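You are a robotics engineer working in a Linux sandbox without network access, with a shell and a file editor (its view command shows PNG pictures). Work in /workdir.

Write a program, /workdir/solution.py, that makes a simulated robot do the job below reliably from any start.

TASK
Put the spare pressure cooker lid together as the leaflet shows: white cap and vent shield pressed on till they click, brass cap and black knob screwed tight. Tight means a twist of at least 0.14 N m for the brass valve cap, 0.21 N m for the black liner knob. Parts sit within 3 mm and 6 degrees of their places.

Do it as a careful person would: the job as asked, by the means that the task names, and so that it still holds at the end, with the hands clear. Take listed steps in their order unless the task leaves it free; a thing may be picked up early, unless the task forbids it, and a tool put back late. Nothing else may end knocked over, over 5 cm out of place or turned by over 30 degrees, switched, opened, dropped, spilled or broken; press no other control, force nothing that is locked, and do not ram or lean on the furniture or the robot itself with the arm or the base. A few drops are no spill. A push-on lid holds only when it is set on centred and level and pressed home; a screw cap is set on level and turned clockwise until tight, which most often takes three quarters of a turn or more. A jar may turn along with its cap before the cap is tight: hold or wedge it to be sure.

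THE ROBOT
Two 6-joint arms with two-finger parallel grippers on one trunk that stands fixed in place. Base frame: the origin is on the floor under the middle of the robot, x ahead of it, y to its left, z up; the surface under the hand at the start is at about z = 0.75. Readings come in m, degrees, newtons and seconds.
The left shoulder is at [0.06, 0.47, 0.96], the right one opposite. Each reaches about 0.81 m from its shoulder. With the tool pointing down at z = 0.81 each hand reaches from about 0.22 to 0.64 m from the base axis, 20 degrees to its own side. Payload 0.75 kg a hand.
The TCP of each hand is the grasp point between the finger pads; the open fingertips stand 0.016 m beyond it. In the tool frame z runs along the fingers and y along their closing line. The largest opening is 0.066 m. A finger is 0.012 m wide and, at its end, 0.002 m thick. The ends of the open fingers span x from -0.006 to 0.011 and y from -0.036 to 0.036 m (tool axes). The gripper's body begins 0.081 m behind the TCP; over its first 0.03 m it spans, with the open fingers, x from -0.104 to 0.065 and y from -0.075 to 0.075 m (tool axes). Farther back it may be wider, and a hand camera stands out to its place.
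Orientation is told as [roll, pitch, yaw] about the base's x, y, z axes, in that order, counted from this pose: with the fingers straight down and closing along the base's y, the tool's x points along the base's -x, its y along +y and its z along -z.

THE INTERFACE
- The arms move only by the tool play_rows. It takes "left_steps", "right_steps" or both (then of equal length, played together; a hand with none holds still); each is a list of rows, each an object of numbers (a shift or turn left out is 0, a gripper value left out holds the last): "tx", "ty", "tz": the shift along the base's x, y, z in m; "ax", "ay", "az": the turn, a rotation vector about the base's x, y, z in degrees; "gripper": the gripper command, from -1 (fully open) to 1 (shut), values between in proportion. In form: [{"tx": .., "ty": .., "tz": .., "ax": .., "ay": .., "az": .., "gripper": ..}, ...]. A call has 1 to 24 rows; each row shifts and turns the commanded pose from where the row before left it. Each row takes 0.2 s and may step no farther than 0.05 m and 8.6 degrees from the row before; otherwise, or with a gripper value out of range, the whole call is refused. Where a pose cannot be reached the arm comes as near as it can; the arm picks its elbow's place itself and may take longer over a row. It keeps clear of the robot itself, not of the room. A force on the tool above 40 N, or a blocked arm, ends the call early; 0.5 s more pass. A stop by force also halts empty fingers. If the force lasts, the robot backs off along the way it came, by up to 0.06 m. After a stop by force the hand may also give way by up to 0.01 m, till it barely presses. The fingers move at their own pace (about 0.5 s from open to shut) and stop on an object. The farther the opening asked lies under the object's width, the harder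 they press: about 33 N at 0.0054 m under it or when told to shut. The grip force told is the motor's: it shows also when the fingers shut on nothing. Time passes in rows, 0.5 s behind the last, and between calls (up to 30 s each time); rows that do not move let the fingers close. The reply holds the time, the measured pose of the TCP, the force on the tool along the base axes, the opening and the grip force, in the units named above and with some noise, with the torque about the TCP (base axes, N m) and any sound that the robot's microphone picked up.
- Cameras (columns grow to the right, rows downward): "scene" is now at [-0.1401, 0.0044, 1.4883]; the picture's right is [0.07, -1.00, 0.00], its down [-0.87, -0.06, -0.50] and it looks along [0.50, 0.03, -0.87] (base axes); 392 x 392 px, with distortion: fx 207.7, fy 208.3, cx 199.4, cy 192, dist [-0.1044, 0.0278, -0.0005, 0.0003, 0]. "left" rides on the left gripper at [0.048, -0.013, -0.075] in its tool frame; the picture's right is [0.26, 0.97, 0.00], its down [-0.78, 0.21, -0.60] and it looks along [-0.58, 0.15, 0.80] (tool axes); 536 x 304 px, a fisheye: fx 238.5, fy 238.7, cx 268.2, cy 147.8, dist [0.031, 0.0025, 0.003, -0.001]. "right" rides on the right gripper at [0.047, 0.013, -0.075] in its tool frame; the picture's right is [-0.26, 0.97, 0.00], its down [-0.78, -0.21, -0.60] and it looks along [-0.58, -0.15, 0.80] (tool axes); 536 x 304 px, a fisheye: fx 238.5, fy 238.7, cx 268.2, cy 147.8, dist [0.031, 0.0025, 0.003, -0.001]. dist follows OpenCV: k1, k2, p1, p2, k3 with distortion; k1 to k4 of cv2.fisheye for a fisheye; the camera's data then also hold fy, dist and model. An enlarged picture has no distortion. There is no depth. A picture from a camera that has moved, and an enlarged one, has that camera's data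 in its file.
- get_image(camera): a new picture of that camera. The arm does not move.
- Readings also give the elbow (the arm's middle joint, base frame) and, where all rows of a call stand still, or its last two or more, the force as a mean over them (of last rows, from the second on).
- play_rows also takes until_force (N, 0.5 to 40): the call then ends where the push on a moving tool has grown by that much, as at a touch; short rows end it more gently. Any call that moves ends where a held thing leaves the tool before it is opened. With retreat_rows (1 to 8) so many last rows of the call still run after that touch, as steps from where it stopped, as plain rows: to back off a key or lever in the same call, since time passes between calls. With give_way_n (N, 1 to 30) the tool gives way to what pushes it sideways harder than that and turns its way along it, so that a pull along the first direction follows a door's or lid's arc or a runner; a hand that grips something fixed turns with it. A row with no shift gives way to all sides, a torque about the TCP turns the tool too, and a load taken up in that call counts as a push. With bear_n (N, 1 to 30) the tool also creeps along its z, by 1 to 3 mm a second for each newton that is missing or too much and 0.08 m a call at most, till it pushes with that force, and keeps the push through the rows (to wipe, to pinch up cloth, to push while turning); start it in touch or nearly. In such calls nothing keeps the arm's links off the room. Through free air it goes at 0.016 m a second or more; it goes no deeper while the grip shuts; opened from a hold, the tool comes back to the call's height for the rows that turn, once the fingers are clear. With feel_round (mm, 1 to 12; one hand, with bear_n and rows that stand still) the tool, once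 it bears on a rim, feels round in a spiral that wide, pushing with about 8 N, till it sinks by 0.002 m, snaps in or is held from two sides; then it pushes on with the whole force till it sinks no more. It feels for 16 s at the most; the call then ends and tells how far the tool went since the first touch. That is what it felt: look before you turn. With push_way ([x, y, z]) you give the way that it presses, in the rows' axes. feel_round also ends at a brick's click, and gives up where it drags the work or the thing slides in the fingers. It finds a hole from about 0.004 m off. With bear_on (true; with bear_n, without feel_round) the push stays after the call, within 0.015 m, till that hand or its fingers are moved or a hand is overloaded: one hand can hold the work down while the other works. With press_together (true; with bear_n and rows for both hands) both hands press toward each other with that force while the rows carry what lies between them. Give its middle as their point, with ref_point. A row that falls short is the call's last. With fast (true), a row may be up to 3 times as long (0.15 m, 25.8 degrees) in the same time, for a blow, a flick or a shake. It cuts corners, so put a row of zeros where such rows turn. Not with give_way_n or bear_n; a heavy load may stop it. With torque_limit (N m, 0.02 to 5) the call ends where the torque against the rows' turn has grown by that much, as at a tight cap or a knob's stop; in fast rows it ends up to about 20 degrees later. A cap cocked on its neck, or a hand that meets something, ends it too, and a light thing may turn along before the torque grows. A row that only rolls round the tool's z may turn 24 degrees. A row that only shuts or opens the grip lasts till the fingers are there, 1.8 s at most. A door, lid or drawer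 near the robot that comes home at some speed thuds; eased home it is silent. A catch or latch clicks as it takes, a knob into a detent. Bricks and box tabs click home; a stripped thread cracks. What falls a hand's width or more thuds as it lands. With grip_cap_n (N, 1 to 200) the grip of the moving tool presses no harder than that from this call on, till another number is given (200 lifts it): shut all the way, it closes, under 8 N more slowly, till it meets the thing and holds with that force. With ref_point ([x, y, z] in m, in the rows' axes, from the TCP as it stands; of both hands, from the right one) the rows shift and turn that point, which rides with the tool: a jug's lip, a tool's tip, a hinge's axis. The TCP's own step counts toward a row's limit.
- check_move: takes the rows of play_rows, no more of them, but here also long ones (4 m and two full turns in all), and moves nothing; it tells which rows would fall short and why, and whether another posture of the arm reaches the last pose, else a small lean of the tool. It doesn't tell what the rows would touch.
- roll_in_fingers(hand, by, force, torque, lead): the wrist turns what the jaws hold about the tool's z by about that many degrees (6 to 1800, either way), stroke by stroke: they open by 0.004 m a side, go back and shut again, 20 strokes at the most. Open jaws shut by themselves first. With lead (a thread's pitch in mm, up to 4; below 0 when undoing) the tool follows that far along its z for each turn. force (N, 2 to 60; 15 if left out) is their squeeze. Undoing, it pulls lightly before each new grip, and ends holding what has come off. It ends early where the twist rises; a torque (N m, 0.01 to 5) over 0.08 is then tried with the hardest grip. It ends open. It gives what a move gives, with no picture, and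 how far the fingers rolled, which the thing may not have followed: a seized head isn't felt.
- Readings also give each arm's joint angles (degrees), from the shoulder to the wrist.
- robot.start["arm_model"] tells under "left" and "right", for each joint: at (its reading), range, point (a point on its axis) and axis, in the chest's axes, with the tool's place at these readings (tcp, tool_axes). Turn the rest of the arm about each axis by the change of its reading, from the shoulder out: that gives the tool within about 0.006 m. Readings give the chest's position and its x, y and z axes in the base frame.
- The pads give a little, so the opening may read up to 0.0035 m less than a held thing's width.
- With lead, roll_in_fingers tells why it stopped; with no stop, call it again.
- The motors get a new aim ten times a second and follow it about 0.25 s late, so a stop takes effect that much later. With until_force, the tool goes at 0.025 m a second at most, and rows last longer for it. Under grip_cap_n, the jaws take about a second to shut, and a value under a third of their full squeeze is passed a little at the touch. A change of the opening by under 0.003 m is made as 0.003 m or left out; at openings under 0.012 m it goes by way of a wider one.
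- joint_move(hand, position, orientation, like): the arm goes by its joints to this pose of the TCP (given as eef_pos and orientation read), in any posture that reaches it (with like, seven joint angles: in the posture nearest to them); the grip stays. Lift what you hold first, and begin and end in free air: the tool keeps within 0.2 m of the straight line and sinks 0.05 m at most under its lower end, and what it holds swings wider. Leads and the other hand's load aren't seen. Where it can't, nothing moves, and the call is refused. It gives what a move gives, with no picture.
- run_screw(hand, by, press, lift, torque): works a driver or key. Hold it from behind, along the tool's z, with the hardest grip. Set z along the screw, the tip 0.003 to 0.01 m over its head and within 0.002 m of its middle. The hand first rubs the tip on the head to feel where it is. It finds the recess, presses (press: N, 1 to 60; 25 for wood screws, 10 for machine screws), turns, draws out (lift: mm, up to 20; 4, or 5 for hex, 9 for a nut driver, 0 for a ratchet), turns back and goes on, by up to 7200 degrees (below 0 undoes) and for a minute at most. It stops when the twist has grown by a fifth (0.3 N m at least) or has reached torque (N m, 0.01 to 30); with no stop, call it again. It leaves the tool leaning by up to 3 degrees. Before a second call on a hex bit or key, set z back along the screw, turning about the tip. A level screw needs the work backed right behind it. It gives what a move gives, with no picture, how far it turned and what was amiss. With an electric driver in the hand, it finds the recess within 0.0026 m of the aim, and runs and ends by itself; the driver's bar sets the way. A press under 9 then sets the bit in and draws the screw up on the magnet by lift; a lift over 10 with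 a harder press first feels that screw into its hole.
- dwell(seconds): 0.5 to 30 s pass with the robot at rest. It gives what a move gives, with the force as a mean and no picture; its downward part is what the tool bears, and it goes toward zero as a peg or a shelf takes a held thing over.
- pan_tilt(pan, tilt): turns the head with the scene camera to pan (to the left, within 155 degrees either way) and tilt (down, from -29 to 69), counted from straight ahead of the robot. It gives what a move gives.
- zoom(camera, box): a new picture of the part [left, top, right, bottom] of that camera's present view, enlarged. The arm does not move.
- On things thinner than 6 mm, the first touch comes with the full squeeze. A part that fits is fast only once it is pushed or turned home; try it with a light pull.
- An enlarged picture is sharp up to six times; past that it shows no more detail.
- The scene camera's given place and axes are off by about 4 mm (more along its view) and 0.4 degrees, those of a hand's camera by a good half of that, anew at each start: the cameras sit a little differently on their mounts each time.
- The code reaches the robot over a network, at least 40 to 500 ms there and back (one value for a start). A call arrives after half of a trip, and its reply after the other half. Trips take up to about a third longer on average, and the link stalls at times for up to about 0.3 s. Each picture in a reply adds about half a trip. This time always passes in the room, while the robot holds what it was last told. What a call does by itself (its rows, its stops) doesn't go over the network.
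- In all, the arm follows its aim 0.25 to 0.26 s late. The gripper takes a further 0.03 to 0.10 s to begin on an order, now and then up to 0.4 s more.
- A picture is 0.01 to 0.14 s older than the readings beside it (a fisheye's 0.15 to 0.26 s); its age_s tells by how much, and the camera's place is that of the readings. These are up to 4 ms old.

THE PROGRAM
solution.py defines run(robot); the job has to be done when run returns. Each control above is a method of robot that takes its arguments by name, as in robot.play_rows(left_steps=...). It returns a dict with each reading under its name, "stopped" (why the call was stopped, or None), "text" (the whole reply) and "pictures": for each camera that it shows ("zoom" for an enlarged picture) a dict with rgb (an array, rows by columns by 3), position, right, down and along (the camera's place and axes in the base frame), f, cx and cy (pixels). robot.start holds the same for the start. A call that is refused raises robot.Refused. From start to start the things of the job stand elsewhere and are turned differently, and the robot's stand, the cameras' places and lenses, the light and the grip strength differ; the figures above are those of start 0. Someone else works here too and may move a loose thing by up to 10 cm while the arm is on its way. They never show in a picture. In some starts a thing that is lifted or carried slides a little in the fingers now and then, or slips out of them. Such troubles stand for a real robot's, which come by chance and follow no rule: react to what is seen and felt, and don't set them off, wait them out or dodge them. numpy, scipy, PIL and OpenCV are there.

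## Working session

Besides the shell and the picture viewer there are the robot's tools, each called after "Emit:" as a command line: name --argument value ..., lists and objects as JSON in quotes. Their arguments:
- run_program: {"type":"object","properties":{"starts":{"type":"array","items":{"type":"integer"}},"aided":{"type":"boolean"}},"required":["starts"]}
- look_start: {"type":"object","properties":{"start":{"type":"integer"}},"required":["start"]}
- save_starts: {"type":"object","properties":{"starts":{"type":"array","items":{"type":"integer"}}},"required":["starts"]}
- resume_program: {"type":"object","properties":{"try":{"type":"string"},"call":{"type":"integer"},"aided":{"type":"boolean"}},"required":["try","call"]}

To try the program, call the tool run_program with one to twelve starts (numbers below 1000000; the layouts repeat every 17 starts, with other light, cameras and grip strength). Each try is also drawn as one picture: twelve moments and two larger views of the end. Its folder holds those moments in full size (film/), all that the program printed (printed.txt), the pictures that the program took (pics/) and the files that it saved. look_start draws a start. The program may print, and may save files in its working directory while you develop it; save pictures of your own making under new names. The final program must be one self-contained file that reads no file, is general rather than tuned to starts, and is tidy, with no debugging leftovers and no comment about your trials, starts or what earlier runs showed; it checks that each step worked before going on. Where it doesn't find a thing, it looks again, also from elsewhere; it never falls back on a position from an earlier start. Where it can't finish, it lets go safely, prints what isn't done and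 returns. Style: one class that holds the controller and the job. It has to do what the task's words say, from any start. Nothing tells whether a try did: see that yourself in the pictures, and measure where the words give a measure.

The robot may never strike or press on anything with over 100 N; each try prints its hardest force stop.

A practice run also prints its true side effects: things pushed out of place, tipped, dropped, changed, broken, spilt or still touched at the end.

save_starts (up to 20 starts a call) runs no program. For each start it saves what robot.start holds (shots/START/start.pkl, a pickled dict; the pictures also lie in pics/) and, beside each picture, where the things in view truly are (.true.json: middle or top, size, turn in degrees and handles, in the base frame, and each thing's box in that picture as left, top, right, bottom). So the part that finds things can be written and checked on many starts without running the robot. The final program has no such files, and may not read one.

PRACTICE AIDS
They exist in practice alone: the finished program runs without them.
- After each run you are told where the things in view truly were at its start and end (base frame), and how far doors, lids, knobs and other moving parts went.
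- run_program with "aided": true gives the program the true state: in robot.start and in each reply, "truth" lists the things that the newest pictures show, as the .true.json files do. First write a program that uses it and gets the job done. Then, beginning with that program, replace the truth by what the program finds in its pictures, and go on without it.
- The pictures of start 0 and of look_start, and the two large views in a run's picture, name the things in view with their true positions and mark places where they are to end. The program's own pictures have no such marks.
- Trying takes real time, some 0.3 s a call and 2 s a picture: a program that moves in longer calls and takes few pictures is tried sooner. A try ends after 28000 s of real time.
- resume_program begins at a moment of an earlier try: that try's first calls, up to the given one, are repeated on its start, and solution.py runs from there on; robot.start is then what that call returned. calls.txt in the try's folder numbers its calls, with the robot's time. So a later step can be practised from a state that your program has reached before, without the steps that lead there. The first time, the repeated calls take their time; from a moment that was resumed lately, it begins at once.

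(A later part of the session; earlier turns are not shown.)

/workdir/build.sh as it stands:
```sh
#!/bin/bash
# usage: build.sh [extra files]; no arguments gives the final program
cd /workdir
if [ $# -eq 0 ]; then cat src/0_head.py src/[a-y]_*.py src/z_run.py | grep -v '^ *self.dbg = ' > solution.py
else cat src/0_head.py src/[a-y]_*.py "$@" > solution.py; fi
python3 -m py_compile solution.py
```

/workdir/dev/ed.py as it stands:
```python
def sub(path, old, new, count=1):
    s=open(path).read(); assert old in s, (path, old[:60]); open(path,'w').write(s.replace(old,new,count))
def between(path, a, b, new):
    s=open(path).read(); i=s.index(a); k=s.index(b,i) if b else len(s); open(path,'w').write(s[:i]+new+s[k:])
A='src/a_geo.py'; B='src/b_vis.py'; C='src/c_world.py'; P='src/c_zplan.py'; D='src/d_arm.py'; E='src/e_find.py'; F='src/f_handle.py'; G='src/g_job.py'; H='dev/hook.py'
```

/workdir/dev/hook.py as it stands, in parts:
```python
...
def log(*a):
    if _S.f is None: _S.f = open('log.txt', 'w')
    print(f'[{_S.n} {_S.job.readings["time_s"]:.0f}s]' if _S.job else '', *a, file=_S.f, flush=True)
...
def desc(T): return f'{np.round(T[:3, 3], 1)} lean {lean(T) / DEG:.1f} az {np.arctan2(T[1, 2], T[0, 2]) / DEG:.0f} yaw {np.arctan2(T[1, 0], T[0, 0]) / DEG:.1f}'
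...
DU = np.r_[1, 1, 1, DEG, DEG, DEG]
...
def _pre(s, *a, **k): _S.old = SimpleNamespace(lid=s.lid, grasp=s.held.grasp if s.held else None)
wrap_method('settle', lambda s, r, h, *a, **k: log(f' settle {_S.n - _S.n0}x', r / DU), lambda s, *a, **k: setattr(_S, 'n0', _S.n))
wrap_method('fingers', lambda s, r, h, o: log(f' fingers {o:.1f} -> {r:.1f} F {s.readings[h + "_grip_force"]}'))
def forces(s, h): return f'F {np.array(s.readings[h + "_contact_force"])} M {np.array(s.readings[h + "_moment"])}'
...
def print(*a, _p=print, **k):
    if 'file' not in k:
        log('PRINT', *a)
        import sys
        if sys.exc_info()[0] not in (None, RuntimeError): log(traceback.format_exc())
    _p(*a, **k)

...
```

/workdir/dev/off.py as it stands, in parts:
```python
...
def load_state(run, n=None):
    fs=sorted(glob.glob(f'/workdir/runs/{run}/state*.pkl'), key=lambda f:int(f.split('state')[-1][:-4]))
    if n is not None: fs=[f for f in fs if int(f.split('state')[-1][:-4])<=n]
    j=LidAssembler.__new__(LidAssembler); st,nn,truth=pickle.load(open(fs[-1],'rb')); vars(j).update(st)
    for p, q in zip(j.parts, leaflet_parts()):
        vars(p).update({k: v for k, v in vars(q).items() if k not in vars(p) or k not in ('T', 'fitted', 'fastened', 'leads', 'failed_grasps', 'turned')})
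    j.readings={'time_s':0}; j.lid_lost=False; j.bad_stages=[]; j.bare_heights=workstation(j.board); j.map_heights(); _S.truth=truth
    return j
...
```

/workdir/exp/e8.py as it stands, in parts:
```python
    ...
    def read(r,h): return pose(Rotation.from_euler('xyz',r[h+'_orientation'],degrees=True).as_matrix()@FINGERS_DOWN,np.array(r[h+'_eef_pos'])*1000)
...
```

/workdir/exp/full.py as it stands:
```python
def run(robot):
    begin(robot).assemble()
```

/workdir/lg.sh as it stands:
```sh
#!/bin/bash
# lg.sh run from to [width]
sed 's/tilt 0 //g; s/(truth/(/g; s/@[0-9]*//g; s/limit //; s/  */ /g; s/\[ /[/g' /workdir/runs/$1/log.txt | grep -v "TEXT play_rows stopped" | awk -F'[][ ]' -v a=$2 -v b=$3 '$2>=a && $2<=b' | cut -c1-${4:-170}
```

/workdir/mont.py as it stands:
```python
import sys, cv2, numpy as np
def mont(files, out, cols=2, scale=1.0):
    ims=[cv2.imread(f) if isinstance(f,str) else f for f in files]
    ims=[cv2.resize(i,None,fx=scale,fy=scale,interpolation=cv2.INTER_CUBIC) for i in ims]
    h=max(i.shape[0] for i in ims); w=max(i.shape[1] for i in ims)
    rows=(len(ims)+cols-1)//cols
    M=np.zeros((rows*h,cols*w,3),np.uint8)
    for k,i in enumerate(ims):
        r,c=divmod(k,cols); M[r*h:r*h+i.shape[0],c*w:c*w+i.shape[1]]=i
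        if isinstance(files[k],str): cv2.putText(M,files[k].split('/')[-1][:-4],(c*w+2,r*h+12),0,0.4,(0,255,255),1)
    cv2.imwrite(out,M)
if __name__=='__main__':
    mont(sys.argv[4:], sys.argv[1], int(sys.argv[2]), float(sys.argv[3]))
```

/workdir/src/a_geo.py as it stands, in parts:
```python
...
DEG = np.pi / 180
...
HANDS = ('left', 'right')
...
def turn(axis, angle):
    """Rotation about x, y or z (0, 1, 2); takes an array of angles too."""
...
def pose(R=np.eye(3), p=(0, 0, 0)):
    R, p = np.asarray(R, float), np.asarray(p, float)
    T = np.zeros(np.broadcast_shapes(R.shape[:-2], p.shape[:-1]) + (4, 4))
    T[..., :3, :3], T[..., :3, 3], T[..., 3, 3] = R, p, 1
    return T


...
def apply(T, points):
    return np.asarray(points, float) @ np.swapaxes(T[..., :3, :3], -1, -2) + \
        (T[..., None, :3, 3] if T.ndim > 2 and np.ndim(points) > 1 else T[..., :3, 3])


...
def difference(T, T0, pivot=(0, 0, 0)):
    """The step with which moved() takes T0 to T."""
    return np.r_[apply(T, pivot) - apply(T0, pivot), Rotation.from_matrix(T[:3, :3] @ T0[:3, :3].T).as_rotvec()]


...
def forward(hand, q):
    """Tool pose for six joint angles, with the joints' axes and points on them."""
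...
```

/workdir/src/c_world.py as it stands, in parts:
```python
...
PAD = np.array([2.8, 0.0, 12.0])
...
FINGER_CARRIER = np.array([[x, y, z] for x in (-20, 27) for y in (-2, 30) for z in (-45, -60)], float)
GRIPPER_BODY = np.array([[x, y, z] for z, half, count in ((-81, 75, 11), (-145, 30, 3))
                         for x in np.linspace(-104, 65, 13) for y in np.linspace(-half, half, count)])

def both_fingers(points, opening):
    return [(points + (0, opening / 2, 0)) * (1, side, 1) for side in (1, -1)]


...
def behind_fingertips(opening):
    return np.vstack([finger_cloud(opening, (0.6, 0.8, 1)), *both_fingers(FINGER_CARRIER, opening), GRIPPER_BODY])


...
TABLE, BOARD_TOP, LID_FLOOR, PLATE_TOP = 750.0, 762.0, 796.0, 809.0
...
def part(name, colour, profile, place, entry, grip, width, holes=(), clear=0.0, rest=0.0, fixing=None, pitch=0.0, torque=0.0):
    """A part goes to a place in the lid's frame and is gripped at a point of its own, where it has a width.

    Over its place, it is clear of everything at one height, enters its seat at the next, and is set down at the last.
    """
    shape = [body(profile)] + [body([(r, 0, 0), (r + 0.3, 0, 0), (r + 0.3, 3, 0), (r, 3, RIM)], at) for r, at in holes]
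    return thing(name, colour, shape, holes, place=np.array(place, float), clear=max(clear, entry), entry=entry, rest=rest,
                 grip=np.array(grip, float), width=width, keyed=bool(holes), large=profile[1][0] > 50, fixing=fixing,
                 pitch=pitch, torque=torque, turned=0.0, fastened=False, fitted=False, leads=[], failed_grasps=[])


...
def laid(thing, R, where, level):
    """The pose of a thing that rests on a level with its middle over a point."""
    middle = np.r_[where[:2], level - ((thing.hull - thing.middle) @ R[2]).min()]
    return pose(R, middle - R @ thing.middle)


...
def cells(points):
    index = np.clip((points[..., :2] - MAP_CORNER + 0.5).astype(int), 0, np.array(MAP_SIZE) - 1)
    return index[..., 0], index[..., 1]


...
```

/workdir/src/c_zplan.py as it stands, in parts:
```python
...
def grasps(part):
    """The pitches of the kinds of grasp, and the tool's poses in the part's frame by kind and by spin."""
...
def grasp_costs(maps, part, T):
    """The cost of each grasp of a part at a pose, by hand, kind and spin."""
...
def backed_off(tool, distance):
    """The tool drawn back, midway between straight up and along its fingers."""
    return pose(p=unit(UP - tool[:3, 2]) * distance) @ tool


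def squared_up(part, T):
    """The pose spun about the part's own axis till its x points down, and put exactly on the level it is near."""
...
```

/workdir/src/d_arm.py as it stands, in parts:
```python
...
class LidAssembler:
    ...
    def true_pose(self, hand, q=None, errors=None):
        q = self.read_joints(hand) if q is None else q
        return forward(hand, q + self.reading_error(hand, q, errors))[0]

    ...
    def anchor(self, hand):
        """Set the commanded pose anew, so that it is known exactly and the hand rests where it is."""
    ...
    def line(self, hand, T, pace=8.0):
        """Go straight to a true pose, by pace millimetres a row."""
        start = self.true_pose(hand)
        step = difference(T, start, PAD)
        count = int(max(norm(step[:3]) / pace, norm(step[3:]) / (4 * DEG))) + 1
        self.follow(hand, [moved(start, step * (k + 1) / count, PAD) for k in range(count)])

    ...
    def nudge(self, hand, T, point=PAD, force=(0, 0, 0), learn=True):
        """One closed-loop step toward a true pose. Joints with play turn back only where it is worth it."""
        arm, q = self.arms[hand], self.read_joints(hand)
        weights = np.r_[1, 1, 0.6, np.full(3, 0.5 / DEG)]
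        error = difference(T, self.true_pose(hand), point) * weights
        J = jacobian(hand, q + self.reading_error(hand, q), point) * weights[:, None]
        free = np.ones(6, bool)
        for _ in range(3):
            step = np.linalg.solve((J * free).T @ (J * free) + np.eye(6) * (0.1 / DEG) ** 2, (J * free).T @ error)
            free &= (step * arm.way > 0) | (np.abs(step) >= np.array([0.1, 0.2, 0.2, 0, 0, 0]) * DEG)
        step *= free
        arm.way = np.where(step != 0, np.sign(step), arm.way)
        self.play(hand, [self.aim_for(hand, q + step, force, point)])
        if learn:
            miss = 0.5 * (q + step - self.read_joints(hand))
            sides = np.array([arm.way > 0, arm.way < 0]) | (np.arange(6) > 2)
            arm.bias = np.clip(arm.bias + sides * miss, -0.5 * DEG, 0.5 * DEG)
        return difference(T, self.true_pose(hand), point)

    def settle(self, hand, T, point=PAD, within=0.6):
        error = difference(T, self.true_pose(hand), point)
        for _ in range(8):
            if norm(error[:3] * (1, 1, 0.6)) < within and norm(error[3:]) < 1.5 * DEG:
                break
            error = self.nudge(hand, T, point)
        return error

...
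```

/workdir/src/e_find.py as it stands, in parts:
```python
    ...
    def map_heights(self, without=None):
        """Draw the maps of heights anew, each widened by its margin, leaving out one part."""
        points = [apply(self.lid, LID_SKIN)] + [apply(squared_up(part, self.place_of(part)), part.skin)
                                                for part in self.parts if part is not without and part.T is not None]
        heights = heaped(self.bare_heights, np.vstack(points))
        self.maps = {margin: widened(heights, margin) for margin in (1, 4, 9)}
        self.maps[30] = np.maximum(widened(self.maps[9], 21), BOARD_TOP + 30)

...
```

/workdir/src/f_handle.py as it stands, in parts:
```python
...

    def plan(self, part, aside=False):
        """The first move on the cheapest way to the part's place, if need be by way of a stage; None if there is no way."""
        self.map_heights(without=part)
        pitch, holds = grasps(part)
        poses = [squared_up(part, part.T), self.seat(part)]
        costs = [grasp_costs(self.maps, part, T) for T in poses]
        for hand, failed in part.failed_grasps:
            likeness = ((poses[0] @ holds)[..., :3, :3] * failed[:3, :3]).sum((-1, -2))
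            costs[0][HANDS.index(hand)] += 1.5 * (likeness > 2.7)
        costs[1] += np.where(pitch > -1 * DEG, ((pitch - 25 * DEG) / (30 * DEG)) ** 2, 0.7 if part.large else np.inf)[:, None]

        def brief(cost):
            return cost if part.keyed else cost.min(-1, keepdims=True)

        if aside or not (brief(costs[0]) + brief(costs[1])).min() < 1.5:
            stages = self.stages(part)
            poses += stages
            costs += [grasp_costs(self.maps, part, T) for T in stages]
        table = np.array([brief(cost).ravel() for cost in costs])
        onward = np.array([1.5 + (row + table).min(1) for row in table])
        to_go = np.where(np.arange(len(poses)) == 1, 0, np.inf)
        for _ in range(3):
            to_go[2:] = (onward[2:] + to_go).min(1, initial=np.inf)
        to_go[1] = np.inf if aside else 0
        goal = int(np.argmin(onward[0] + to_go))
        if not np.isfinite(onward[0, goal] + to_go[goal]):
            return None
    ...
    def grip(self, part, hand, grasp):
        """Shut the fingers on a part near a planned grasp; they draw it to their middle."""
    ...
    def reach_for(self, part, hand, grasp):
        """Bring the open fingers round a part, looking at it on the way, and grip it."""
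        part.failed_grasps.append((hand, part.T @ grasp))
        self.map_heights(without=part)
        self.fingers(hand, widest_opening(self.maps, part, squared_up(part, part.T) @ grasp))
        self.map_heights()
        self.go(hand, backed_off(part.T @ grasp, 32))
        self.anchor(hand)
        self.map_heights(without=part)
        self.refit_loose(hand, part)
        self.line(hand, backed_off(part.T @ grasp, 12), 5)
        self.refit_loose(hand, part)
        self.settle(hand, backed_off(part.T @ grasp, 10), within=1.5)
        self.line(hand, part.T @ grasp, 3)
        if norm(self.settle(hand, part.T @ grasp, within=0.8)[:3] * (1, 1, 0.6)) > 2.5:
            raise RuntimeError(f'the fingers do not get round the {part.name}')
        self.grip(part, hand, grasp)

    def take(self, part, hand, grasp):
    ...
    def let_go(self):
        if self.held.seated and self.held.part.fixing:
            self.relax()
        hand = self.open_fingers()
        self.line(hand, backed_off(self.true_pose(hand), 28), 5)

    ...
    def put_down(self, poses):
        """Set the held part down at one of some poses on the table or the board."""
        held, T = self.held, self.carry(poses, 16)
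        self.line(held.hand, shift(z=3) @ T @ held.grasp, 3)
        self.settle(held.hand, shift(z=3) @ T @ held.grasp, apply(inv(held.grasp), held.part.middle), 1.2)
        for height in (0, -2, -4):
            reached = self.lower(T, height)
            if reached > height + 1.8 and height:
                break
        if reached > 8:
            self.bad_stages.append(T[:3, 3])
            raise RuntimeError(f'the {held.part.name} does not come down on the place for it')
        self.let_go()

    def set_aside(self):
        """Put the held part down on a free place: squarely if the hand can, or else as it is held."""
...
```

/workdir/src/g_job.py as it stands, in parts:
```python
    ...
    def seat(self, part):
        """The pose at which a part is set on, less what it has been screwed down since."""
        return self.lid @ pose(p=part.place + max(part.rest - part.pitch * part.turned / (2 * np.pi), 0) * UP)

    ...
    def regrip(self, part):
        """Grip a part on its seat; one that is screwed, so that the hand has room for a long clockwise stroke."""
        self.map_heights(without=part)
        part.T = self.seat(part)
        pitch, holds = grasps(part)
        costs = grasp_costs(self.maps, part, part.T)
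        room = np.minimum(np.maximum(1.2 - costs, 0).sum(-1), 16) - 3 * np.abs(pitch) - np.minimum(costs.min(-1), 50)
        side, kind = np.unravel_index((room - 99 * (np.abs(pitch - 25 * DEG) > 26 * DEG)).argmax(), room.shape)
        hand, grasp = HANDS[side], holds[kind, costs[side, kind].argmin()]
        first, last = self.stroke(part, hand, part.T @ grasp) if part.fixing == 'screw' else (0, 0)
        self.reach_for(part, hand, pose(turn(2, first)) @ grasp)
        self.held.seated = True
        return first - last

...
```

```bash
cd /workdir && grep -v "nudge\|lower\|fingers\|board\|loose\|held\|settle" runs/040_start109/log.txt | cut -c1-230 | sed 's/  */ /g' | head -50; grep nudge runs/040_start109/log.txt | sed 's/  */ /g; s/\[ /[/g' | awk -F'[][ ]' '$2>=164 && $2<=184' | cut -c1-250
```

```text
[137 289s] inspect white cap True [ 347.4 -114.8 761.1] lean 89.8 (truth [ 345. -117. 760.] tilt 90 yaw -115.0 @137)
[137 289s] PLAN white cap right stage pitch 80 q pick [46. 39. 90. 11. 55. 64.] put [ 49. 27. 113. 10. 47. 42.] [ 262.5 -180. 760.2] lean 90.0 az -0 yaw -90.0
[159 328s] released (truth [ 267. -183. 760.] tilt 90 yaw -91.0 @159)
[163 338s] inspect white cap True [ 268.3 -180.7 761. ] lean 90.2 (truth [ 267. -183. 760.] tilt 90 yaw -91.0 @163)
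[163 338s] PLAN white cap right last pitch 55 q pick [41. 40. 98. 24. 72. 28.] put [ 11. 42. 88. 74. 50. -116.] [ 570. -212.6 817.9] lean 0.1 az 23 yaw 75.3
[187 381s] RECOVER
[193 393s] inspect white cap True [ 268.2 -180.4 761.4] lean 90.2 (truth [ 267. -183. 760.] tilt 90 yaw -91.0 @193)
[193 393s] PLAN white cap right last pitch 55 q pick [41. 40. 98. 24. 72. 28.] put [ 11. 42. 88. 74. 50. -116.] [ 570. -212.6 817.9] lean 0.1 az 23 yaw 75.3
[217 436s] RECOVER
[223 448s] inspect white cap True [ 268.1 -180.6 761.2] lean 90.2 (truth [ 267. -183. 760.] tilt 90 yaw -91.0 @223)
[223 448s] PLAN white cap right stage pitch 90 q pick [ 54. 24. 119. 0. 38. 54.] put [ 54. 24. 118. -0. 38. 54.] [ 262.5 -180. 760.2] lean 90.0 az 0 yaw -90.0
[246 490s] released (truth [ 268. -182. 760.] tilt 90 yaw -90.0 @246)
[250 501s] inspect white cap True [ 269.1 -179.3 761.1] lean 90.3 (truth [ 268. -182. 760.] tilt 90 yaw -90.0 @250)
[250 501s] PLAN white cap right stage pitch 90 q pick [ 54. 24. 118. 0. 38. 54.] put [ 54. 24. 118. -0. 38. 54.] [ 262.5 -180. 760.2] lean 90.0 az -0 yaw -90.0
[270 538s] released (truth [ 266. -183. 760.] tilt 90 yaw -90.0 @270)
[274 549s] inspect white cap True [ 267.6 -179.9 761.5] lean 90.2 (truth [ 266. -183. 760.] tilt 90 yaw -90.0 @274)
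[274 549s] PLAN white cap right stage pitch 90 q pick [ 54. 24. 119. 0. 38. 54.] put [ 54. 24. 118. -0. 38. 54.] [ 262.5 -180. 760.2] lean 90.0 az 0 yaw -90.0
[292 583s] released (truth [ 266. -182. 760.] tilt 90 yaw -91.0 @292)
[296 594s] inspect white cap True [ 267.8 -179.2 761.1] lean 90.2 (truth [ 266. -182. 760.] tilt 90 yaw -91.0 @296)
[296 594s] PLAN white cap right stage pitch 90 q pick [ 54. 24. 118. 0. 38. 54.] put [ 54. 24. 118. -0. 38. 54.] [ 262.5 -180. 760.2] lean 90.0 az -0 yaw -90.0
[316 630s] released (truth [ 267. -182. 760.] tilt 90 yaw -91.0 @316)
[320 641s] inspect white cap True [ 268.9 -179.4 761.2] lean 90.2 (truth [ 267. -182. 760.] tilt 90 yaw -91.0 @320)
[320 641s] PLAN white cap right stage pitch 90 q pick [ 54. 24. 118. 0. 38. 54.] put [ 54. 24. 118. -0. 38. 54.] [ 262.5 -180. 760.2] lean 90.0 az -0 yaw -90.0
[341 680s] released (truth [ 267. -183. 760.] tilt 90 yaw -91.0 @341)
[345 690s] inspect white cap True [ 268.1 -180.1 760.9] lean 90.2 (truth [ 267. -183. 760.] tilt 90 yaw -91.0 @345)
[345 690s] PLAN white cap right stage pitch 90 q pick [ 54. 24. 118. 0. 38. 54.] put [ 54. 24. 118. -0. 38. 54.] [ 262.5 -180. 760.2] lean 90.0 az 0 yaw -90.0
[367 730s] released (truth [ 268. -182. 760.] tilt 90 yaw -90.0 @367)
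[371 741s] inspect white cap True [ 268.9 -179.6 761.4] lean 90.3 (truth [ 268. -182. 760.] tilt 90 yaw -90.0 @371)
[371 741s] PLAN white cap right stage pitch 90 q pick [ 54. 24. 118. 0. 38. 54.] put [ 54. 24. 118. -0. 38. 54.] [ 262.5 -180. 760.2] lean 90.0 az 0 yaw -90.0
[391 778s] released (truth [ 266. -182. 760.] tilt 90 yaw -91.0 @391)
[392 781s] PRINT white cap: no hand can bring the white cap to its place
[392 781s] RECOVER
[398 793s] inspect white cap True [ 268. -179.2 761.3] lean 90.3 (truth [ 266. -182. 760.] tilt 90 yaw -91.0 @398)
[398 793s] PLAN white cap right stage pitch 90 q pick [ 54. 24. 118. 0. 38. 54.] put [ 54. 24. 118. -0. 38. 54.] [ 262.5 -180. 760.2] lean 90.0 az -0 yaw -90.0
[420 836s] released (truth [ 266. -184. 760.] tilt 90 yaw -91.0 @420)
[424 846s] inspect white cap True [ 267.9 -180.7 761.3] lean 90.2 (truth [ 266. -184. 760.] tilt 90 yaw -91.0 @424)
[424 846s] PLAN white cap right stage pitch 90 q pick [ 54. 24. 119. 0. 38. 55.] put [ 54. 24. 118. -0. 38. 54.] [ 262.5 -180. 760.2] lean 90.0 az 0 yaw -90.0
[450 893s] released (truth [ 267. -182. 760.] tilt 90 yaw -90.0 @450)
[454 904s] inspect white cap True [ 268.7 -179.1 761.5] lean 90.2 (truth [ 267. -182. 760.] tilt 90 yaw -90.0 @454)
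[454 904s] PLAN white cap right stage pitch 90 q pick [ 54. 24. 118. 0. 38. 54.] put [ 54. 24. 118. -0. 38. 54.] [ 262.5 -180. 760.2] lean 90.0 az 0 yaw -90.0
[473 940s] released (truth [ 266. -183. 760.] tilt 90 yaw -90.0 @473)
[477 951s] inspect white cap True [ 267.7 -180. 761.4] lean 90.2 (truth [ 266. -183. 760.] tilt 90 yaw -90.0 @477)
[477 951s] PLAN white cap right stage pitch 90 q pick [ 54. 24. 119. 0. 38. 54.] put [ 54. 24. 118. -0. 38. 54.] [ 262.5 -180. 760.2] lean 90.0 az -0 yaw -90.0
[501 994s] released (truth [ 265. -182. 760.] tilt 90 yaw -90.0 @501)
[505 1005s] inspect white cap True [ 266.6 -179.4 761.4] lean 90.2 (truth [ 265. -182. 760.] tilt 90 yaw -90.0 @505)
[505 1005s] PLAN white cap right stage pitch 90 q pick [ 54. 24. 119. 0. 38. 54.] put [ 54. 24. 118. -0. 38. 54.] [ 262.5 -180. 760.2] lean 90.0 az 0 yaw -90.0
[524 1040s] released (truth [ 267. -183. 760.] tilt 90 yaw -90.0 @524)
[528 1052s] inspect white cap True [ 268.8 -179.7 761.1] lean 90.2 (truth [ 267. -183. 760.] tilt 90 yaw -90.0 @528)
[528 1052s] PLAN white cap right stage pitch 90 q pick [ 54. 24. 118. 0. 38. 54.] put [ 54. 24. 118. -0. 38. 54.] [ 262.5 -180. 760.2] lean 90.0 az 0 yaw -90.0
[548 1088s] released (truth [ 266. -183. 760.] tilt 90 yaw -90.0 @548)
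[171 355s] nudge [-4. -3.7 -9. 0.2 1.2 1.4] want-q [-0.08 1.38 0.22 0.13 -0.11 -1.98] aim-q [-0.17 1.04 0.14 0.13 -0.05 -1.87] way [-1. 1. 1. 1. -1. -1.] bias [-0.03 0.5 0.12 0.04 -0.05 -0.5 ] F [-4.7 -2.8 19.6] M [0.24 -2.59 -0.47]
[172 356s] nudge [3. -4.2 -4.5 1. 0.3 1.1] want-q [-0.81 0.69 -0.02 -0. -0.18 -2.4 ] aim-q [-0.93 0.83 0.03 0.05 -0.2 -2.8 ] way [-1. 1. 1. 1. -1. -1.] bias [-0.42 0.5 0.12 0.02 -0.15 -0.5 ] F [-9.7 -2.8 19.3] M [0.37 -2.95 -0.72]
[173 358s] nudge [4.9 -4. -3.5 0.7 -0.1 0.7] want-q [-0.84 0.5 -0.17 -0.29 -0.24 -1.68] aim-q [-1.34 0.66 -0.13 -0.27 -0.37 -2.05] way [-1. 1. 1. -1. -1. -1.] bias [-0.5 0.5 0.05 -0.15 -0.29 -0.5 ] F [-8.8 -2.7 16.7] M [0.31 -2.29 -0.56]
[174 359s] nudge [4.8 -4.4 -2.6 0.5 0. 0.3] want-q [-0.95 0.38 -0.07 -0.19 -0.13 -1.39] aim-q [-1.55 0.45 0.05 -0.28 -0.58 -1.85] way [-1. 1. 1. -1. -1. -1.] bias [-0.5 0.5 0.1 -0.23 -0.46 -0.5 ] F [-9.8 -2.3 17.7] M [0.28 -2.52 -0.47]
[175 361s] nudge [4.6 -4.1 -2. 0.6 0.2 0.2] want-q [-0.98 0.4 -0.15 -0.04 0.08 -1.37] aim-q [-1.57 0.53 -0.08 -0.25 -0.41 -1.81] way [-1. 1. 1. -1. -1. -1.] bias [-0.5 0.5 0.06 -0.26 -0.47 -0.5 ] F [-9.8 -1.9 17.4] M [0.13 -2.42 -0.4 ]
[176 362s] nudge [4.1 -4.2 -1.6 0.6 0.3 0.2] want-q [-0.97 0.34 -0.08 0.03 0.15 -1.4 ] aim-q [-1.57 0.41 0.03 -0.19 -0.46 -1.86] way [-1. 1. 1. -1. -1. -1.] bias [-0.5 0.5 0.09 -0.25 -0.49 -0.5 ] F [-7.8 -1.5 16.2] M [-0.02 -2.26 -0.31]
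[177 364s] nudge [3.9 -3.7 -1.5 0.5 0.5 -0. ] want-q [-0.96 0.39 -0.16 0.16 0.23 -1.19] aim-q [-1.55 0.51 -0.08 -0.06 -0.31 -1.62] way [-1. 1. 1. 1. 1. -1.] bias [-0.5 0.5 0.06 -0.17 -0.43 -0.5 ] F [-8.5 -1.7 14.7] M [0.23 -2.52 -0.41]
[178 366s] nudge [3.7 -3.6 -1.4 0.4 0.5 -0.1] want-q [-0.92 0.38 -0.17 0.15 0.27 -1.06] aim-q [-1.52 0.46 -0.05 0.02 -0.3 -1.53] way [-1. 1. 1. 1. 1. -1.] bias [-0.5 0.5 0.05 -0.1 -0.39 -0.5 ] F [-5.3 -1. 14.5] M [0.1 -1.99 -0.23]
[180 370s] nudge [7.9 -4.8 0. 1.1 -0.3 0.5] want-q [-1.27 -0.04 -0.13 -0.31 -0.08 -1.95] aim-q [-1.86 0.13 -0.71 -0.42 -0.43 -2.33] way [-1. 1. -1. -1. -1. -1.] bias [-0.5 0.47 -0.06 -0.28 -0.44 -0.5 ] F [-12.6 -3.8 13.7] M [0.1 -1.72 -0.4 ]
[181 371s] nudge [7. -4. 0.5 1.2 -0.1 0.4] want-q [-1.23 -0.06 -0.1 -0.02 -0.02 -1.94] aim-q [-1.81 0.14 -0.81 -0.32 -0.32 -2.32] way [-1. 1. -1. -1. 1. -1.] bias [-0.5 0.46 -0.13 -0.32 -0.41 -0.5 ] F [-12.3 -4.5 13.5] M [0.07 -1.77 -0.43]
[182 373s] nudge [6.4 -3.9 0.6 1.2 0.1 0.3] want-q [-1.26 -0.03 -0.07 0.14 0.07 -1.98] aim-q [-1.84 0.17 -0.89 -0.21 -0.15 -2.35] way [-1. 1. -1. -1. 1. -1.] bias [-0.5 0.47 -0.21 -0.29 -0.31 -0.5 ] F [-13.1 -5. 12.6] M [0.17 -1.84 -0.47]
[183 374s] nudge [6.1 -4.5 -0.3 1.2 -0. 0.4] want-q [-1.22 -0.02 0.11 0.07 -0.17 -2.06] aim-q [-1.8 0.17 -0.76 -0.25 -0.34 -2.43] way [-1. 1. -1. 1. 1. -1.] bias [-0.5 0.48 -0.19 -0.29 -0.35 -0.5 ] F [-15.3 -7.4 12.7] M [0.25 -2.19 -0.56]
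[184 376s] nudge [5.6 -4.1 -0.2 1.2 0.1 0.3] want-q [-1.2 -0.02 0.14 0.2 -0.14 -2.02] aim-q [-1.7 0.16 -0.76 -0.26 -0.33 -2.26] way [-1. 1. -1. -1. -1. -1.] bias [-0.5 0.48 -0.17 -0.3 -0.37 -0.5 ] F [-13.2 -4.6 12.4] M [0.26 -2.18 -0.59]
```

```bash
cd /workdir && cat > tmp/c1.py <<'EOF'
exec(open('/workdir/dev/off.py').read())
j=load_state('039_start109',134)
q=np.array([41,40,98,24,72,28])*DEG
T=forward('right',q)[0]; print(T.round(2)); print(desc(j.lid))
wc=j.parts[1]; wc.T=laid(wc,turn(1,np.pi/2),np.array([268.3,-180.7]),TABLE)
j.map_heights(without=wc)
P=apply(T,behind_fingertips(36)); h=P[:,2]-j.maps[9][cells(P)]
for k in np.argsort(h)[:6]: print(behind_fingertips(36)[k].round(),P[k].round(),h[k].round(1))
for p in j.parts: print(p.name, None if p.T is None else p.T[:3,3].round())
EOF
python3 tmp/c1.py; ls runs/040_start109/film runs/039_start109/film; grep -h "knob" runs/039_start109/log.txt | grep inspect | cut -c1-200
```

```text
[[  -0.81    0.01   -0.59  274.63]
 [   0.01    1.      0.   -181.06]
 [   0.59   -0.     -0.81  766.63]
 [   0.      0.      0.      1.  ]]
[ 539.7 -166.8  796.9] lean 0.1 az 23 yaw 0.3
[-104.   75.  -81.] [ 407. -107.  771.] 9.3
[-104.   60.  -81.] [ 407. -122.  771.] 9.3
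[-104.   45.  -81.] [ 407. -137.  771.] 9.4
[-104.   30.  -81.] [ 407. -152.  771.] 9.4
[-104.   15.  -81.] [ 407. -167.  771.] 9.4
[-104.    0.  -81.] [ 406. -182.  771.] 9.5
red float [ 571. -212.  800.]
white cap [ 261. -181.  760.]
plunger [517.  -8. 762.]
brass cap [ 403. -506.  763.]
vent shield [ 355. -226.  751.]
sealing ring [615. 185. 762.]
liner plate [ 633. -391.  762.]
black knob [ 441. -404.  763.]
runs/039_start109/film:
00_0s.png
01_46s.png
02_110s.png
03_168s.png
04_273s.png
05_383s.png
06_590s.png
07_821s.png
08_1011s.png
09_1184s.png
10_1455s.png
11_1696s.png

runs/040_start109/film:
00_0s.png
01_69s.png
02_139s.png
03_259s.png
04_401s.png
05_624s.png
06_904s.png
07_1117s.png
08_1379s.png
09_1797s.png
10_2209s.png
11_2584s.png
[67 160s] inspect black knob False (truth [ 438. -407.  772.] tilt 0 yaw 173.0 @67)
[70 168s] inspect black knob False (truth [ 438. -407.  772.] tilt 0 yaw 173.0 @70)
[83 186s] inspect black knob True [ 441.  -404.1  773.3] lean 0.1 (truth [ 438. -407.  772.] tilt 0 yaw 173.0 @83)
[574 1129s] inspect black knob True [ 441.8 -403.8  773.2] lean 0.1 (truth [ 438. -407.  772.] tilt 0 yaw 173.0 @574)
```

```bash
cd /workdir && python3 -c "
from PIL import Image
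print(Image.open('runs/040_start109/film/04_401s.png').size)"; python3 mont.py tmp/m.jpg 3 0.8 runs/040_start109/film/04_401s.png runs/040_start109/film/05_624s.png runs/040_start109/film/06_904s.png runs/039_start109/film/05_383s.png runs/039_start109/film/04_273s.png runs/039_start109/film/07_821s.png
```

```text
(640, 400)
```

View /workdir/tmp/m.jpg

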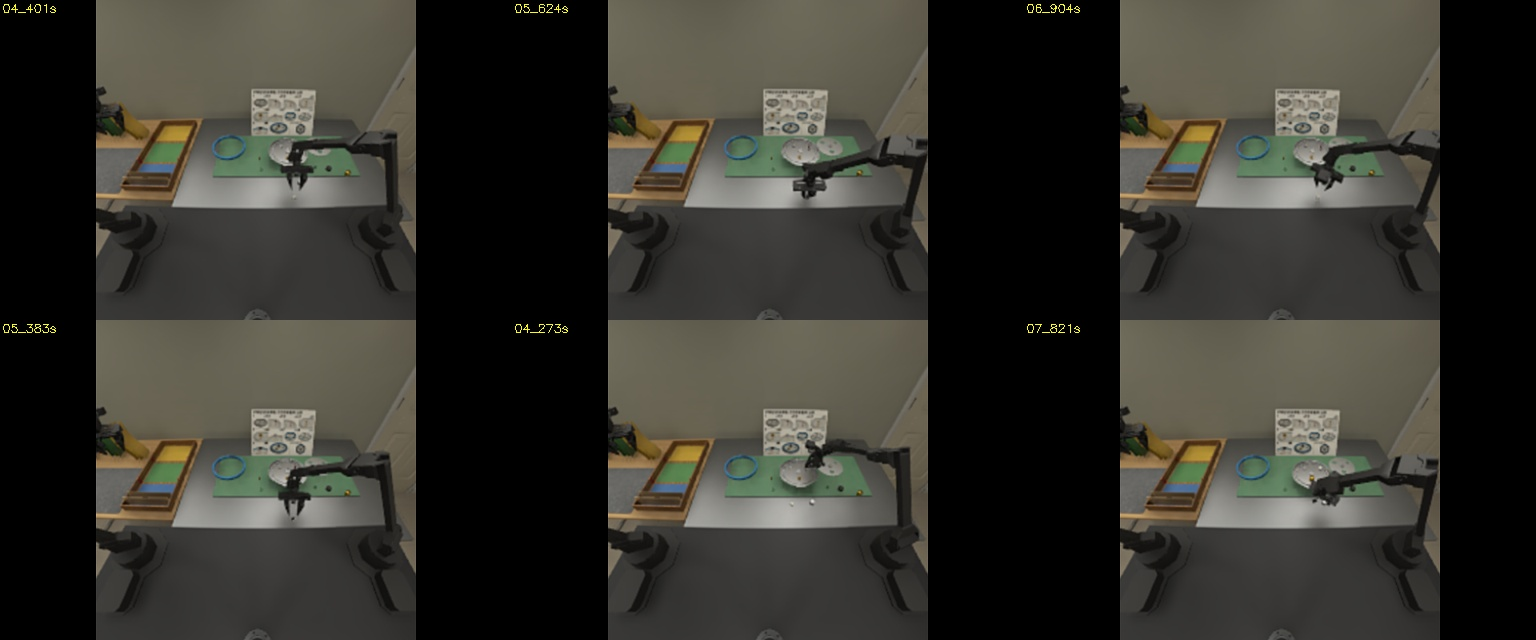

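```bash
cd /workdir && for x in "035_start87 220" "035_start87 545" "039_start100 461" "039_start100 548" "039_start106 163" "035_start89 232" "035_start89 307" "035_start94 267" "039_start114 625" "039_start102 478"; do set -- $x; echo "== $x"; ./lg.sh $1 1 $2 150 | grep PLAN | tail -1; ./lg.sh $1 $(($2-10)) $(($2+3)) 130 | grep -v PLAN | tail -5; done
```

```text
== 035_start87 220
[192 460s] PLAN plunger right last pitch 35 q pick [5. 31. 108. 42. 56. -129.] put [47. 50. 62. 13. 35. -21.] [490.7 30.6 798.1] lean 0.7 az 55 yaw -4
[212 492s] lidfit 0.56 [-0.06 0.28 -0.2 0.11 -0.09 -0.08]
[220 507s] settle 8x [-1.69 0.43 -1.81 -0.42 0.19 0.33]
[221 509s] lower to 11.0 push 0 -> 10.3 [-0.8 -0.1 10.3 -0.2 -0.2 0.1] F [-3.3 -3.8 2.8] M [-0.2 0.08 -0.05]
[222 511s] lower to 8.5 push 0 -> 9.5 [0.5 0. 9.5 0.1 -0.3 0.2] F [-0.8 -1.3 1.3] M [0.09 -0.08 0.03]
[223 512s] lower to 6.0 push 0 -> 7.4 [0.4 -0. 7.4 0.1 -0.2 0. ] F [-1.2 -1.4 1.5] M [0.04 0.06 -0.07]
== 035_start87 545
[518 1137s] PLAN liner plate right last pitch 30 q pick [19. 47. 77. 33. 38. -65.] put [47. 61. 39. -1. 51. 1.] [529.9 34.9 806.1] lean 0.4 az 102 yaw
[535 1174s] held 0.76 [0.06 0.02 -0.01 -0.03 -0.06 -0.03]
[536 1174s] lidfit 0.69 [0.17 -0.03 -0.02 0. 0. -0.01]
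[545 1191s] settle 8x [-0.75 0.1 -3.2 -0.1 0.05 -0.07]
[546 1191s] held 0.78 [-0.03 -0.05 0.07 0.01 0.04 -0.04]
[547 1191s] lidfit 0.91 [-0.07 0.05 0.01 -0. -0. -0.01]
== 039_start100 461
[414 768s] PLAN vent shield left last pitch 30 q pick [-63. 49. 73. -32. 39. 64.] put [-39. 50. 61. 2. 39. -4.] [570.7 66.8 800.7] lean 0.4 az -128 ya
[453 829s] lidfit 0.58 [-0.14 -0.11 -0.02 -0.01 0.04 -0.05]
[461 841s] settle 8x [-1.46 0.04 -2.22 0.37 0.39 -0.2 ]
[462 843s] lower to 11.0 push 0 -> 12.6 [0.7 1. 12.6 -0.3 0.1 0.1] F [-4.5 3.3 3. ] M [-0.03 -0.05 -0.04]
[463 844s] lower to 8.5 push 0 -> 11.6 [1.4 0. 11.6 -0.3 -0.3 0.3] F [-1.4 1.6 2.8] M [0.05 0.12 0.02]
[464 845s] lower to 6.0 push 0 -> 10.4 [1. -0.1 10.4 -0. -0.3 0. ] F [-3.8 2.7 5.1] M [0.11 0.22 0.01]
== 039_start100 548
[533 953s] PLAN liner plate right stage pitch 10 q pick [15. 43. 79. -8. 52. 45.] put [58. 38. 91. 12. 47. -70.] [290. -45. 750.] lean 0.0 az -18 yaw 
[539 967s] loose 0.73 [-0.02 -0.33 0.09 0.15 -0.04 0.06]
[539 967s] settle 0x [-0.1 0.45 -1.48 0.16 0.05 0.46]
[548 980s] settle 8x [-1.82 0.18 -2.35 -0.21 0.43 -0.13]
[549 981s] fingers 0.0 -> 25.4 F 26.3
[551 983s] held 0.75 [0.22 -0.19 -0.41 0.25 -0.12 0.15]
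== 039_start106 163
[130 268s] PLAN white cap left last pitch 35 q pick [-58. 40. 97. 49. 48. -115.] put [-38. 60. 41. 1. 44. -1.] [614. 35.5 817.8] lean 0.4 az -141 yaw 
[155 311s] lidfit 0.57 [-0.07 0.07 0.61 -0.03 -0. -0.06]
[163 324s] settle 8x [-0.14 0.51 -3.24 0.06 0.16 0.34]
[164 326s] lower to 5.5 push 0 -> 8.0 [0.5 -0.1 8. -0.2 -0. 0.2] F [-15.3 11.7 1.4] M [-0.21 -0.14 0.03]
[165 328s] lower to 3.0 push 0 -> 6.1 [0.7 -0. 6.1 0. 0.2 0.4] F [-15.1 11.3 1.9] M [-0.2 -0.12 0.01]
[166 329s] lower to 0.5 push 0 -> 3.8 [1.3 0.2 3.8 -0.1 -0. 0.5] F [4. -2.9 2.6] M [0.03 0.18 0.02]
== 035_start89 232
[199 420s] PLAN brass cap right last pitch 45 q pick [-1. 35. 106. 53. 60. -135.] put [49. 61. 45. 4. 30. -6.] [532.6 82. 805.7] lean 0.7 az 130 yaw -
[223 463s] lidfit 0.57 [-0.19 0.1 0.16 0. -0.02 0.06]
[232 480s] settle 8x [0.86 0.93 3.78 0.35 -0.57 -0.02]
[233 482s] lower to 2.5 push 0 -> 2.0 [-0.8 0.3 2. -0.1 0. 0.5] F [7.6 9.5 -5.2] M [-0.06 -0.09 0.05]
[234 483s] lower to 0.0 push 0 -> 0.9 [-0.4 -0.1 0.9 0.1 -0. 0.3] F [-6.6 -6.6 3.1] M [-0.04 0.15 -0.01]
[235 485s] lower to -2.5 push 0 -> 0.6 [-0.1 0.3 0.6 0.4 0.1 0. ] F [-0.6 -0.2 6. ] M [-0.2 0.2 0.02]
== 035_start89 307
[199 420s] PLAN brass cap right last pitch 45 q pick [-1. 35. 106. 53. 60. -135.] put [49. 61. 45. 4. 30. -6.] [532.6 82. 805.7] lean 0.7 az 130 yaw -
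[308 654s] fingers 0.0 -> 24.2 F 24.3
[308 654s] gripped ( [574. 84. 797.] yaw -101.0 )
[309 663s] STOPPED play_rows stopped in row 22 (left hand): the torque grew by the amount asked; the commanded pose is now the mea
[309 663s] TWIST 117 True push 9 total 718 F [9.2 -4.8 5.3] M [0.18 0.03 -0.04] q [-33. 51. 56. -23. 65. 73.] ( [513. 100. 818.] y
[310 664s] lower to 0.0 push 0 -> 0.2 [0.1 0.1 0.2 -0.1 -0.4 -0.3] F [1.1 -2.5 -1.5] M [0.06 0.01 -0.08]
== 035_start94 267
[236 426s] PLAN brass cap left last pitch 60 q pick [-68. 44. 86. 40. 47. 82.] put [-60. 45. 87. 88. 43. -120.] [481.8 34.3 807.1] lean 0.2 az 27 yaw 
[258 465s] lidfit 0.43 [2.59 3.31 0.95 0.48 -0.28 -5.87]
[267 480s] settle 8x [2.38 2.99 -0.66 0.3 0.35 0.57]
[268 482s] lower to 2.5 push 0 -> 4.1 [-2.5 -3.5 4.1 0.1 -0.1 -0.3] F [-4.3 1.1 3. ] M [-0.01 -0.04 -0.05]
[269 483s] lower to 0.0 push 0 -> 3.0 [-2.3 -3.9 3. -0.1 0.2 0.1] F [-4.7 4.6 3.6] M [-0.11 0.2 -0.07]
[270 484s] lower to -2.5 push 0 -> 3.0 [-1.9 -4.5 3. 0. -0.4 -0.3] F [-1.5 -0.3 5.5] M [-0.07 0.07 -0.14]
== 039_start114 625
[576 1025s] PLAN black knob right last pitch 25 q pick [22. 17. 131. -16. 25. -149.] put [44. 51. 52. -3. 52. 5.] [531.8 -24. 830.6] lean 0.4 az 116 y
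[625 1107s] settle 8x [0.48 0.62 2.74 0.08 -0.09 -0.08]
[626 1108s] fingers 0.0 -> 30.8 F 25.4
[626 1108s] gripped ( [533. -23. 797.] yaw -88.0 )
[627 1114s] TWIST 100 False push 4 total 132 F [-8.3 -11. 5.1] M [0.08 -0.13 0.14] q [53. 56. 46. -33. 61. 67.] ( [529. -23. 841.]
[628 1116s] lower to 0.0 push 0 -> -0.0 [0.1 0.1 -0. -0.1 0. 0. ] F [4.9 8.5 6.3] M [-0.14 0.25 -0.16]
== 039_start102 478
[421 938s] PLAN vent shield left last pitch 50 q pick [-42. 32. 118. -89. 29. -51.] put [-28. 49. 72. -64. 36. 91.] [568.2 71.7 799.6] lean 0.2 az -2 
[470 1030s] lidfit 0.54 [0.2 -0.24 -0.03 -0.02 -0.01 -0.16]
[478 1045s] settle 8x [1.06 -0.83 2.16 0.27 -0.34 0.16]
[479 1047s] lower to 11.0 push 0 -> 11.9 [-1. -0.1 11.9 0. 0.2 -0.2] F [-5.8 3.3 2.8] M [0.01 0.01 -0.08]
[480 1048s] lower to 8.5 push 0 -> 12.1 [-0.1 -1.1 12.1 -0.1 -0.3 -0.3] F [-7.3 4.9 4.5] M [0.18 -0.17 0.14]
[481 1050s] lower to 6.0 push 0 -> 12.0 [0.1 -1.1 12. -0.3 0.1 -0. ] F [-6.4 5.4 5.9] M [0.07 0.16 -0.27]
```

```bash
cd /workdir && cat > /tmp/e2.py <<'EOF'
exec(open('dev/ed.py').read())
between(C, 'GRIPPER_BODY =', '\n\ndef both_fingers', '''GRIPPER_BODY = np.array([[x, y, z] for z, half in ((-81, 75), (-96, 75), (-111, 75), (-128, 45), (-145, 30))
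                         for x in np.linspace(-104, 65, 13) for y in np.arange(-half, half + 1, 15)
                         if z == -81 or x in (-104, 65) or abs(y) == half])
''')
sub(C, "leads=[], failed_grasps=[])", "leads=[], failed_grasps=[],\n                 used_stages=[])")
sub(F, '''    def plan(self, part, aside=False):
        """The first move on the cheapest way to the part's place, if need be by way of a stage; None if there is no way."""
        self.map_heights(without=part)
        pitch, holds = grasps(part)
        poses = [squared_up(part, part.T), self.seat(part)]
        costs = [grasp_costs(self.maps, part, T) for T in poses]
        for hand, failed in part.failed_grasps:
            likeness = ((poses[0] @ holds)[..., :3, :3] * failed[:3, :3]).sum((-1, -2))
            costs[0][HANDS.index(hand)] += 1.5 * (likeness > 2.7)
''', '''    def taking_costs(self, part, T):
        """The cost of each grasp of a part at a pose, raised for those like one that has failed there."""
        costs, tools = grasp_costs(self.maps, part, T), T @ grasps(part)[1]
        for hand, failed in part.failed_grasps:
            alike = (tools[..., :3, :3] * failed[:3, :3]).sum((-1, -2)) > 2.7
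            costs[HANDS.index(hand)] += 1.5 * (alike & (norm(tools[..., :3, 3] - failed[:3, 3], axis=-1) < 70))
        return costs

    def plan(self, part, aside=False):
        """The first move on the cheapest way to the part's place, if need be by way of a stage; None if there is no way."""
        self.map_heights(without=part)
        pitch, holds = grasps(part)
        poses = [squared_up(part, part.T), self.seat(part)]
        costs = [self.taking_costs(part, poses[0]), grasp_costs(self.maps, part, poses[1])]
''')
sub(F, '''            costs += [grasp_costs(self.maps, part, T) for T in stages]
''', '''            costs += [self.taking_costs(part, T) + 0.4 * sum(norm(T[:2, 3] - used[:2]) < 40 for used in part.used_stages)
                      for T in stages]
''')
sub(F, '''        self.settle(hand, backed_off(part.T @ grasp, 10), within=1.5)
        self.line(hand, part.T @ grasp, 3)
        if norm(self.settle(hand, part.T @ grasp, within=0.8)[:3] * (1, 1, 0.6)) > 2.5:
            raise RuntimeError(f'the fingers do not get round the {part.name}')
        self.grip(part, hand, grasp)
''', '''        if self.settle(hand, backed_off(part.T @ grasp, 10), within=1.5) > 4:
            raise RuntimeError(f'the hand is held up on its way to the {part.name}')
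        self.line(hand, part.T @ grasp, 3)
        missed = self.settle(hand, part.T @ grasp, within=0.8)
        if missed > 2.5:
            raise RuntimeError(f'the fingers do not get round the {part.name}')
        if missed > 0.8:   # the tips may be pressing on something
            self.anchor(hand)
        self.grip(part, hand, grasp)
''')
sub(D, '''        error = difference(T, self.true_pose(hand), point)
        for _ in range(8):
            if norm(error[:3] * (1, 1, 0.6)) < within and norm(error[3:]) < 1.5 * DEG:
                break
            error = self.nudge(hand, T, point)
        return error
''', '''        """Nudge a hand till it is at a true pose; returns by how much it still misses."""
        error, weights = difference(T, self.true_pose(hand), point), (1, 1, 0.6)
        for _ in range(8):
            if norm(error[:3] * weights) < within and norm(error[3:]) < 1.5 * DEG:
                break
            error = self.nudge(hand, T, point)
        return norm(error[:3] * weights)
''')
sub(F, '''        self.let_go()

    def set_aside''', '''        held.part.used_stages.append(T[:3, 3])
        self.let_go()

    def set_aside''')
sub(G, '''        costs = grasp_costs(self.maps, part, part.T)
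        room''', '''        costs = self.taking_costs(part, part.T)
        room''')
sub(G, '''        self.reach_for(part, hand, pose(turn(2, first)) @ grasp)
''', '''        self.reach_for(part, hand, pose(turn(2, first)) @ grasp)
        part.failed_grasps.pop()
''')
sub(H, "log(f' settle {_S.n - _S.n0}x', r / DU)", "log(f' settle {_S.n - _S.n0}x {r:.1f}', (difference(a[0], s.true_pose(h), *a[1:2] or [PAD]) / DU).round(1), forces(s, h) if r > 1.8 else '')")
EOF
python3 /tmp/e2.py; grep -n "settle(" src/*.py; ./build.sh dev/hook.py exp/full.py
cat > tmp/plans.py <<'EOF'
exec(open('/workdir/dev/off.py').read())
new=GRIPPER_BODY.copy()
old=np.array([[x, y, z] for z, half, count in ((-81, 75, 11), (-145, 30, 3)) for x in np.linspace(-104, 65, 13) for y in np.linspace(-half, half, count)])
print(len(old),len(new))
seen=set()
for run in sorted(glob.glob('/workdir/runs/03[59]_*'))[::-1]:
    run=run.split('/')[-1]; lay=int(run.split('start')[1])%17
    if lay in seen or lay%2!=int(sys.argv[1]): continue
    seen.add(lay)
    n=min(int(f.split('state')[-1][:-4]) for f in glob.glob(f'/workdir/runs/{run}/state*.pkl'))
    out=[]
    for GRIPPER_BODY in (old,new):
        j=load_state(run,n); row=[]
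        for p in j.parts:
            if p.T is None: row.append('?'); p.T=j.seat(p); p.fitted=True; continue
            s=''
            for k in range(4):
                m=j.plan(p)
                if m is None: s+='X'; break
                g=m.grasp; s+=f"{m.hand[0]}{np.arctan2(np.hypot(*g[:2, 2]), -g[2, 2]) / DEG * -np.sign(g[2, 0]):.0f}"
                if m.last: break
                p.T=m.goal; p.used_stages.append(m.goal[:3,3])
            p.fitted=True; row.append(s)
        out.append(row)
    print(lay,run,' '.join(a if a==b else f'[{a}>{b}]' for a,b in zip(*out)),flush=True)
EOF
(cd tmp; timeout 550 python3 plans.py 0 > p0.txt 2>&1 & timeout 550 python3 plans.py 1 > p1.txt 2>&1; wait; cat p0.txt p1.txt)
```

```text
src/d_arm.py:194:    def settle(self, hand, T, point=PAD, within=0.6):
src/f_handle.py:172:        if self.settle(hand, backed_off(part.T @ grasp, 10), within=1.5) > 4:
src/f_handle.py:175:        missed = self.settle(hand, part.T @ grasp, within=0.8)
src/f_handle.py:241:        self.settle(held.hand, shift(z=3) @ T @ held.grasp, apply(inv(held.grasp), held.part.middle), 1.2)
src/g_job.py:15:        self.settle(held.hand, target, inv(held.grasp)[:3, 3], within)
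src/g_job.py:76:                self.settle(hand, shift(z=height) @ tool, within=1.2)
src/g_job.py:136:        self.settle(hand, part.T @ grasp, within=1.3)
182 299
16 039_start118 r25 r25 r20 r20 r90l50 l30 r30 r25
14 039_start116 l135r60 r140r60 r20 r55 r30 l30 r20 r25
12 039_start114 l0r30 r30 r25 r25 r35 l25 r30 r30
4 039_start106 l35 l35 r45 r45 r-5l30 l25 [r25l30>r20l25] l30
0 039_start102 r35 r35 r40 r30 r140r55l30 l25 r30l25 r35
10 035_start95 r60 l35 l25 [l60>l-40l25] l30 l25 r30l25 r35
8 035_start93 r25 r20 r20 r-100r55 r30 l30 r25 r25
6 035_start91 l-5r25 r25 r20 r20 r30 l30 r20 r25
2 035_start87 l40 l140l55 r30 r60 r-10l30 l25 [r20l25>r10l25] r140r55
182 299
9 039_start77 l35 l35 [r60>r-100r55] [l60>l70l55] r-10l30 l20 r15l20 r35
11 039_start113 l35 l30 l20 r35 r-5l25 l20 [r20l20>r25l15] r-30l25
7 039_start109 r35 [r80r55>r80r60] r35 r20 r25 l10r35 r20 r20
5 039_start107 r25 r35 r20 r20 r30 l30 r20 r25
3 039_start105 r25 r25 r50 r25 r-120l50 l25 r30 r30
1 039_start103 r25 r75r55 r20 r20 r30 l35 r25 r25
15 039_start100 r35 l40 l25 [r-110r55>r-105r55] r-5l30 l25 r10l25 r35
13 035_start98 r35 l140l55 l25 r30 r-5l30 l25 r35 l30
```

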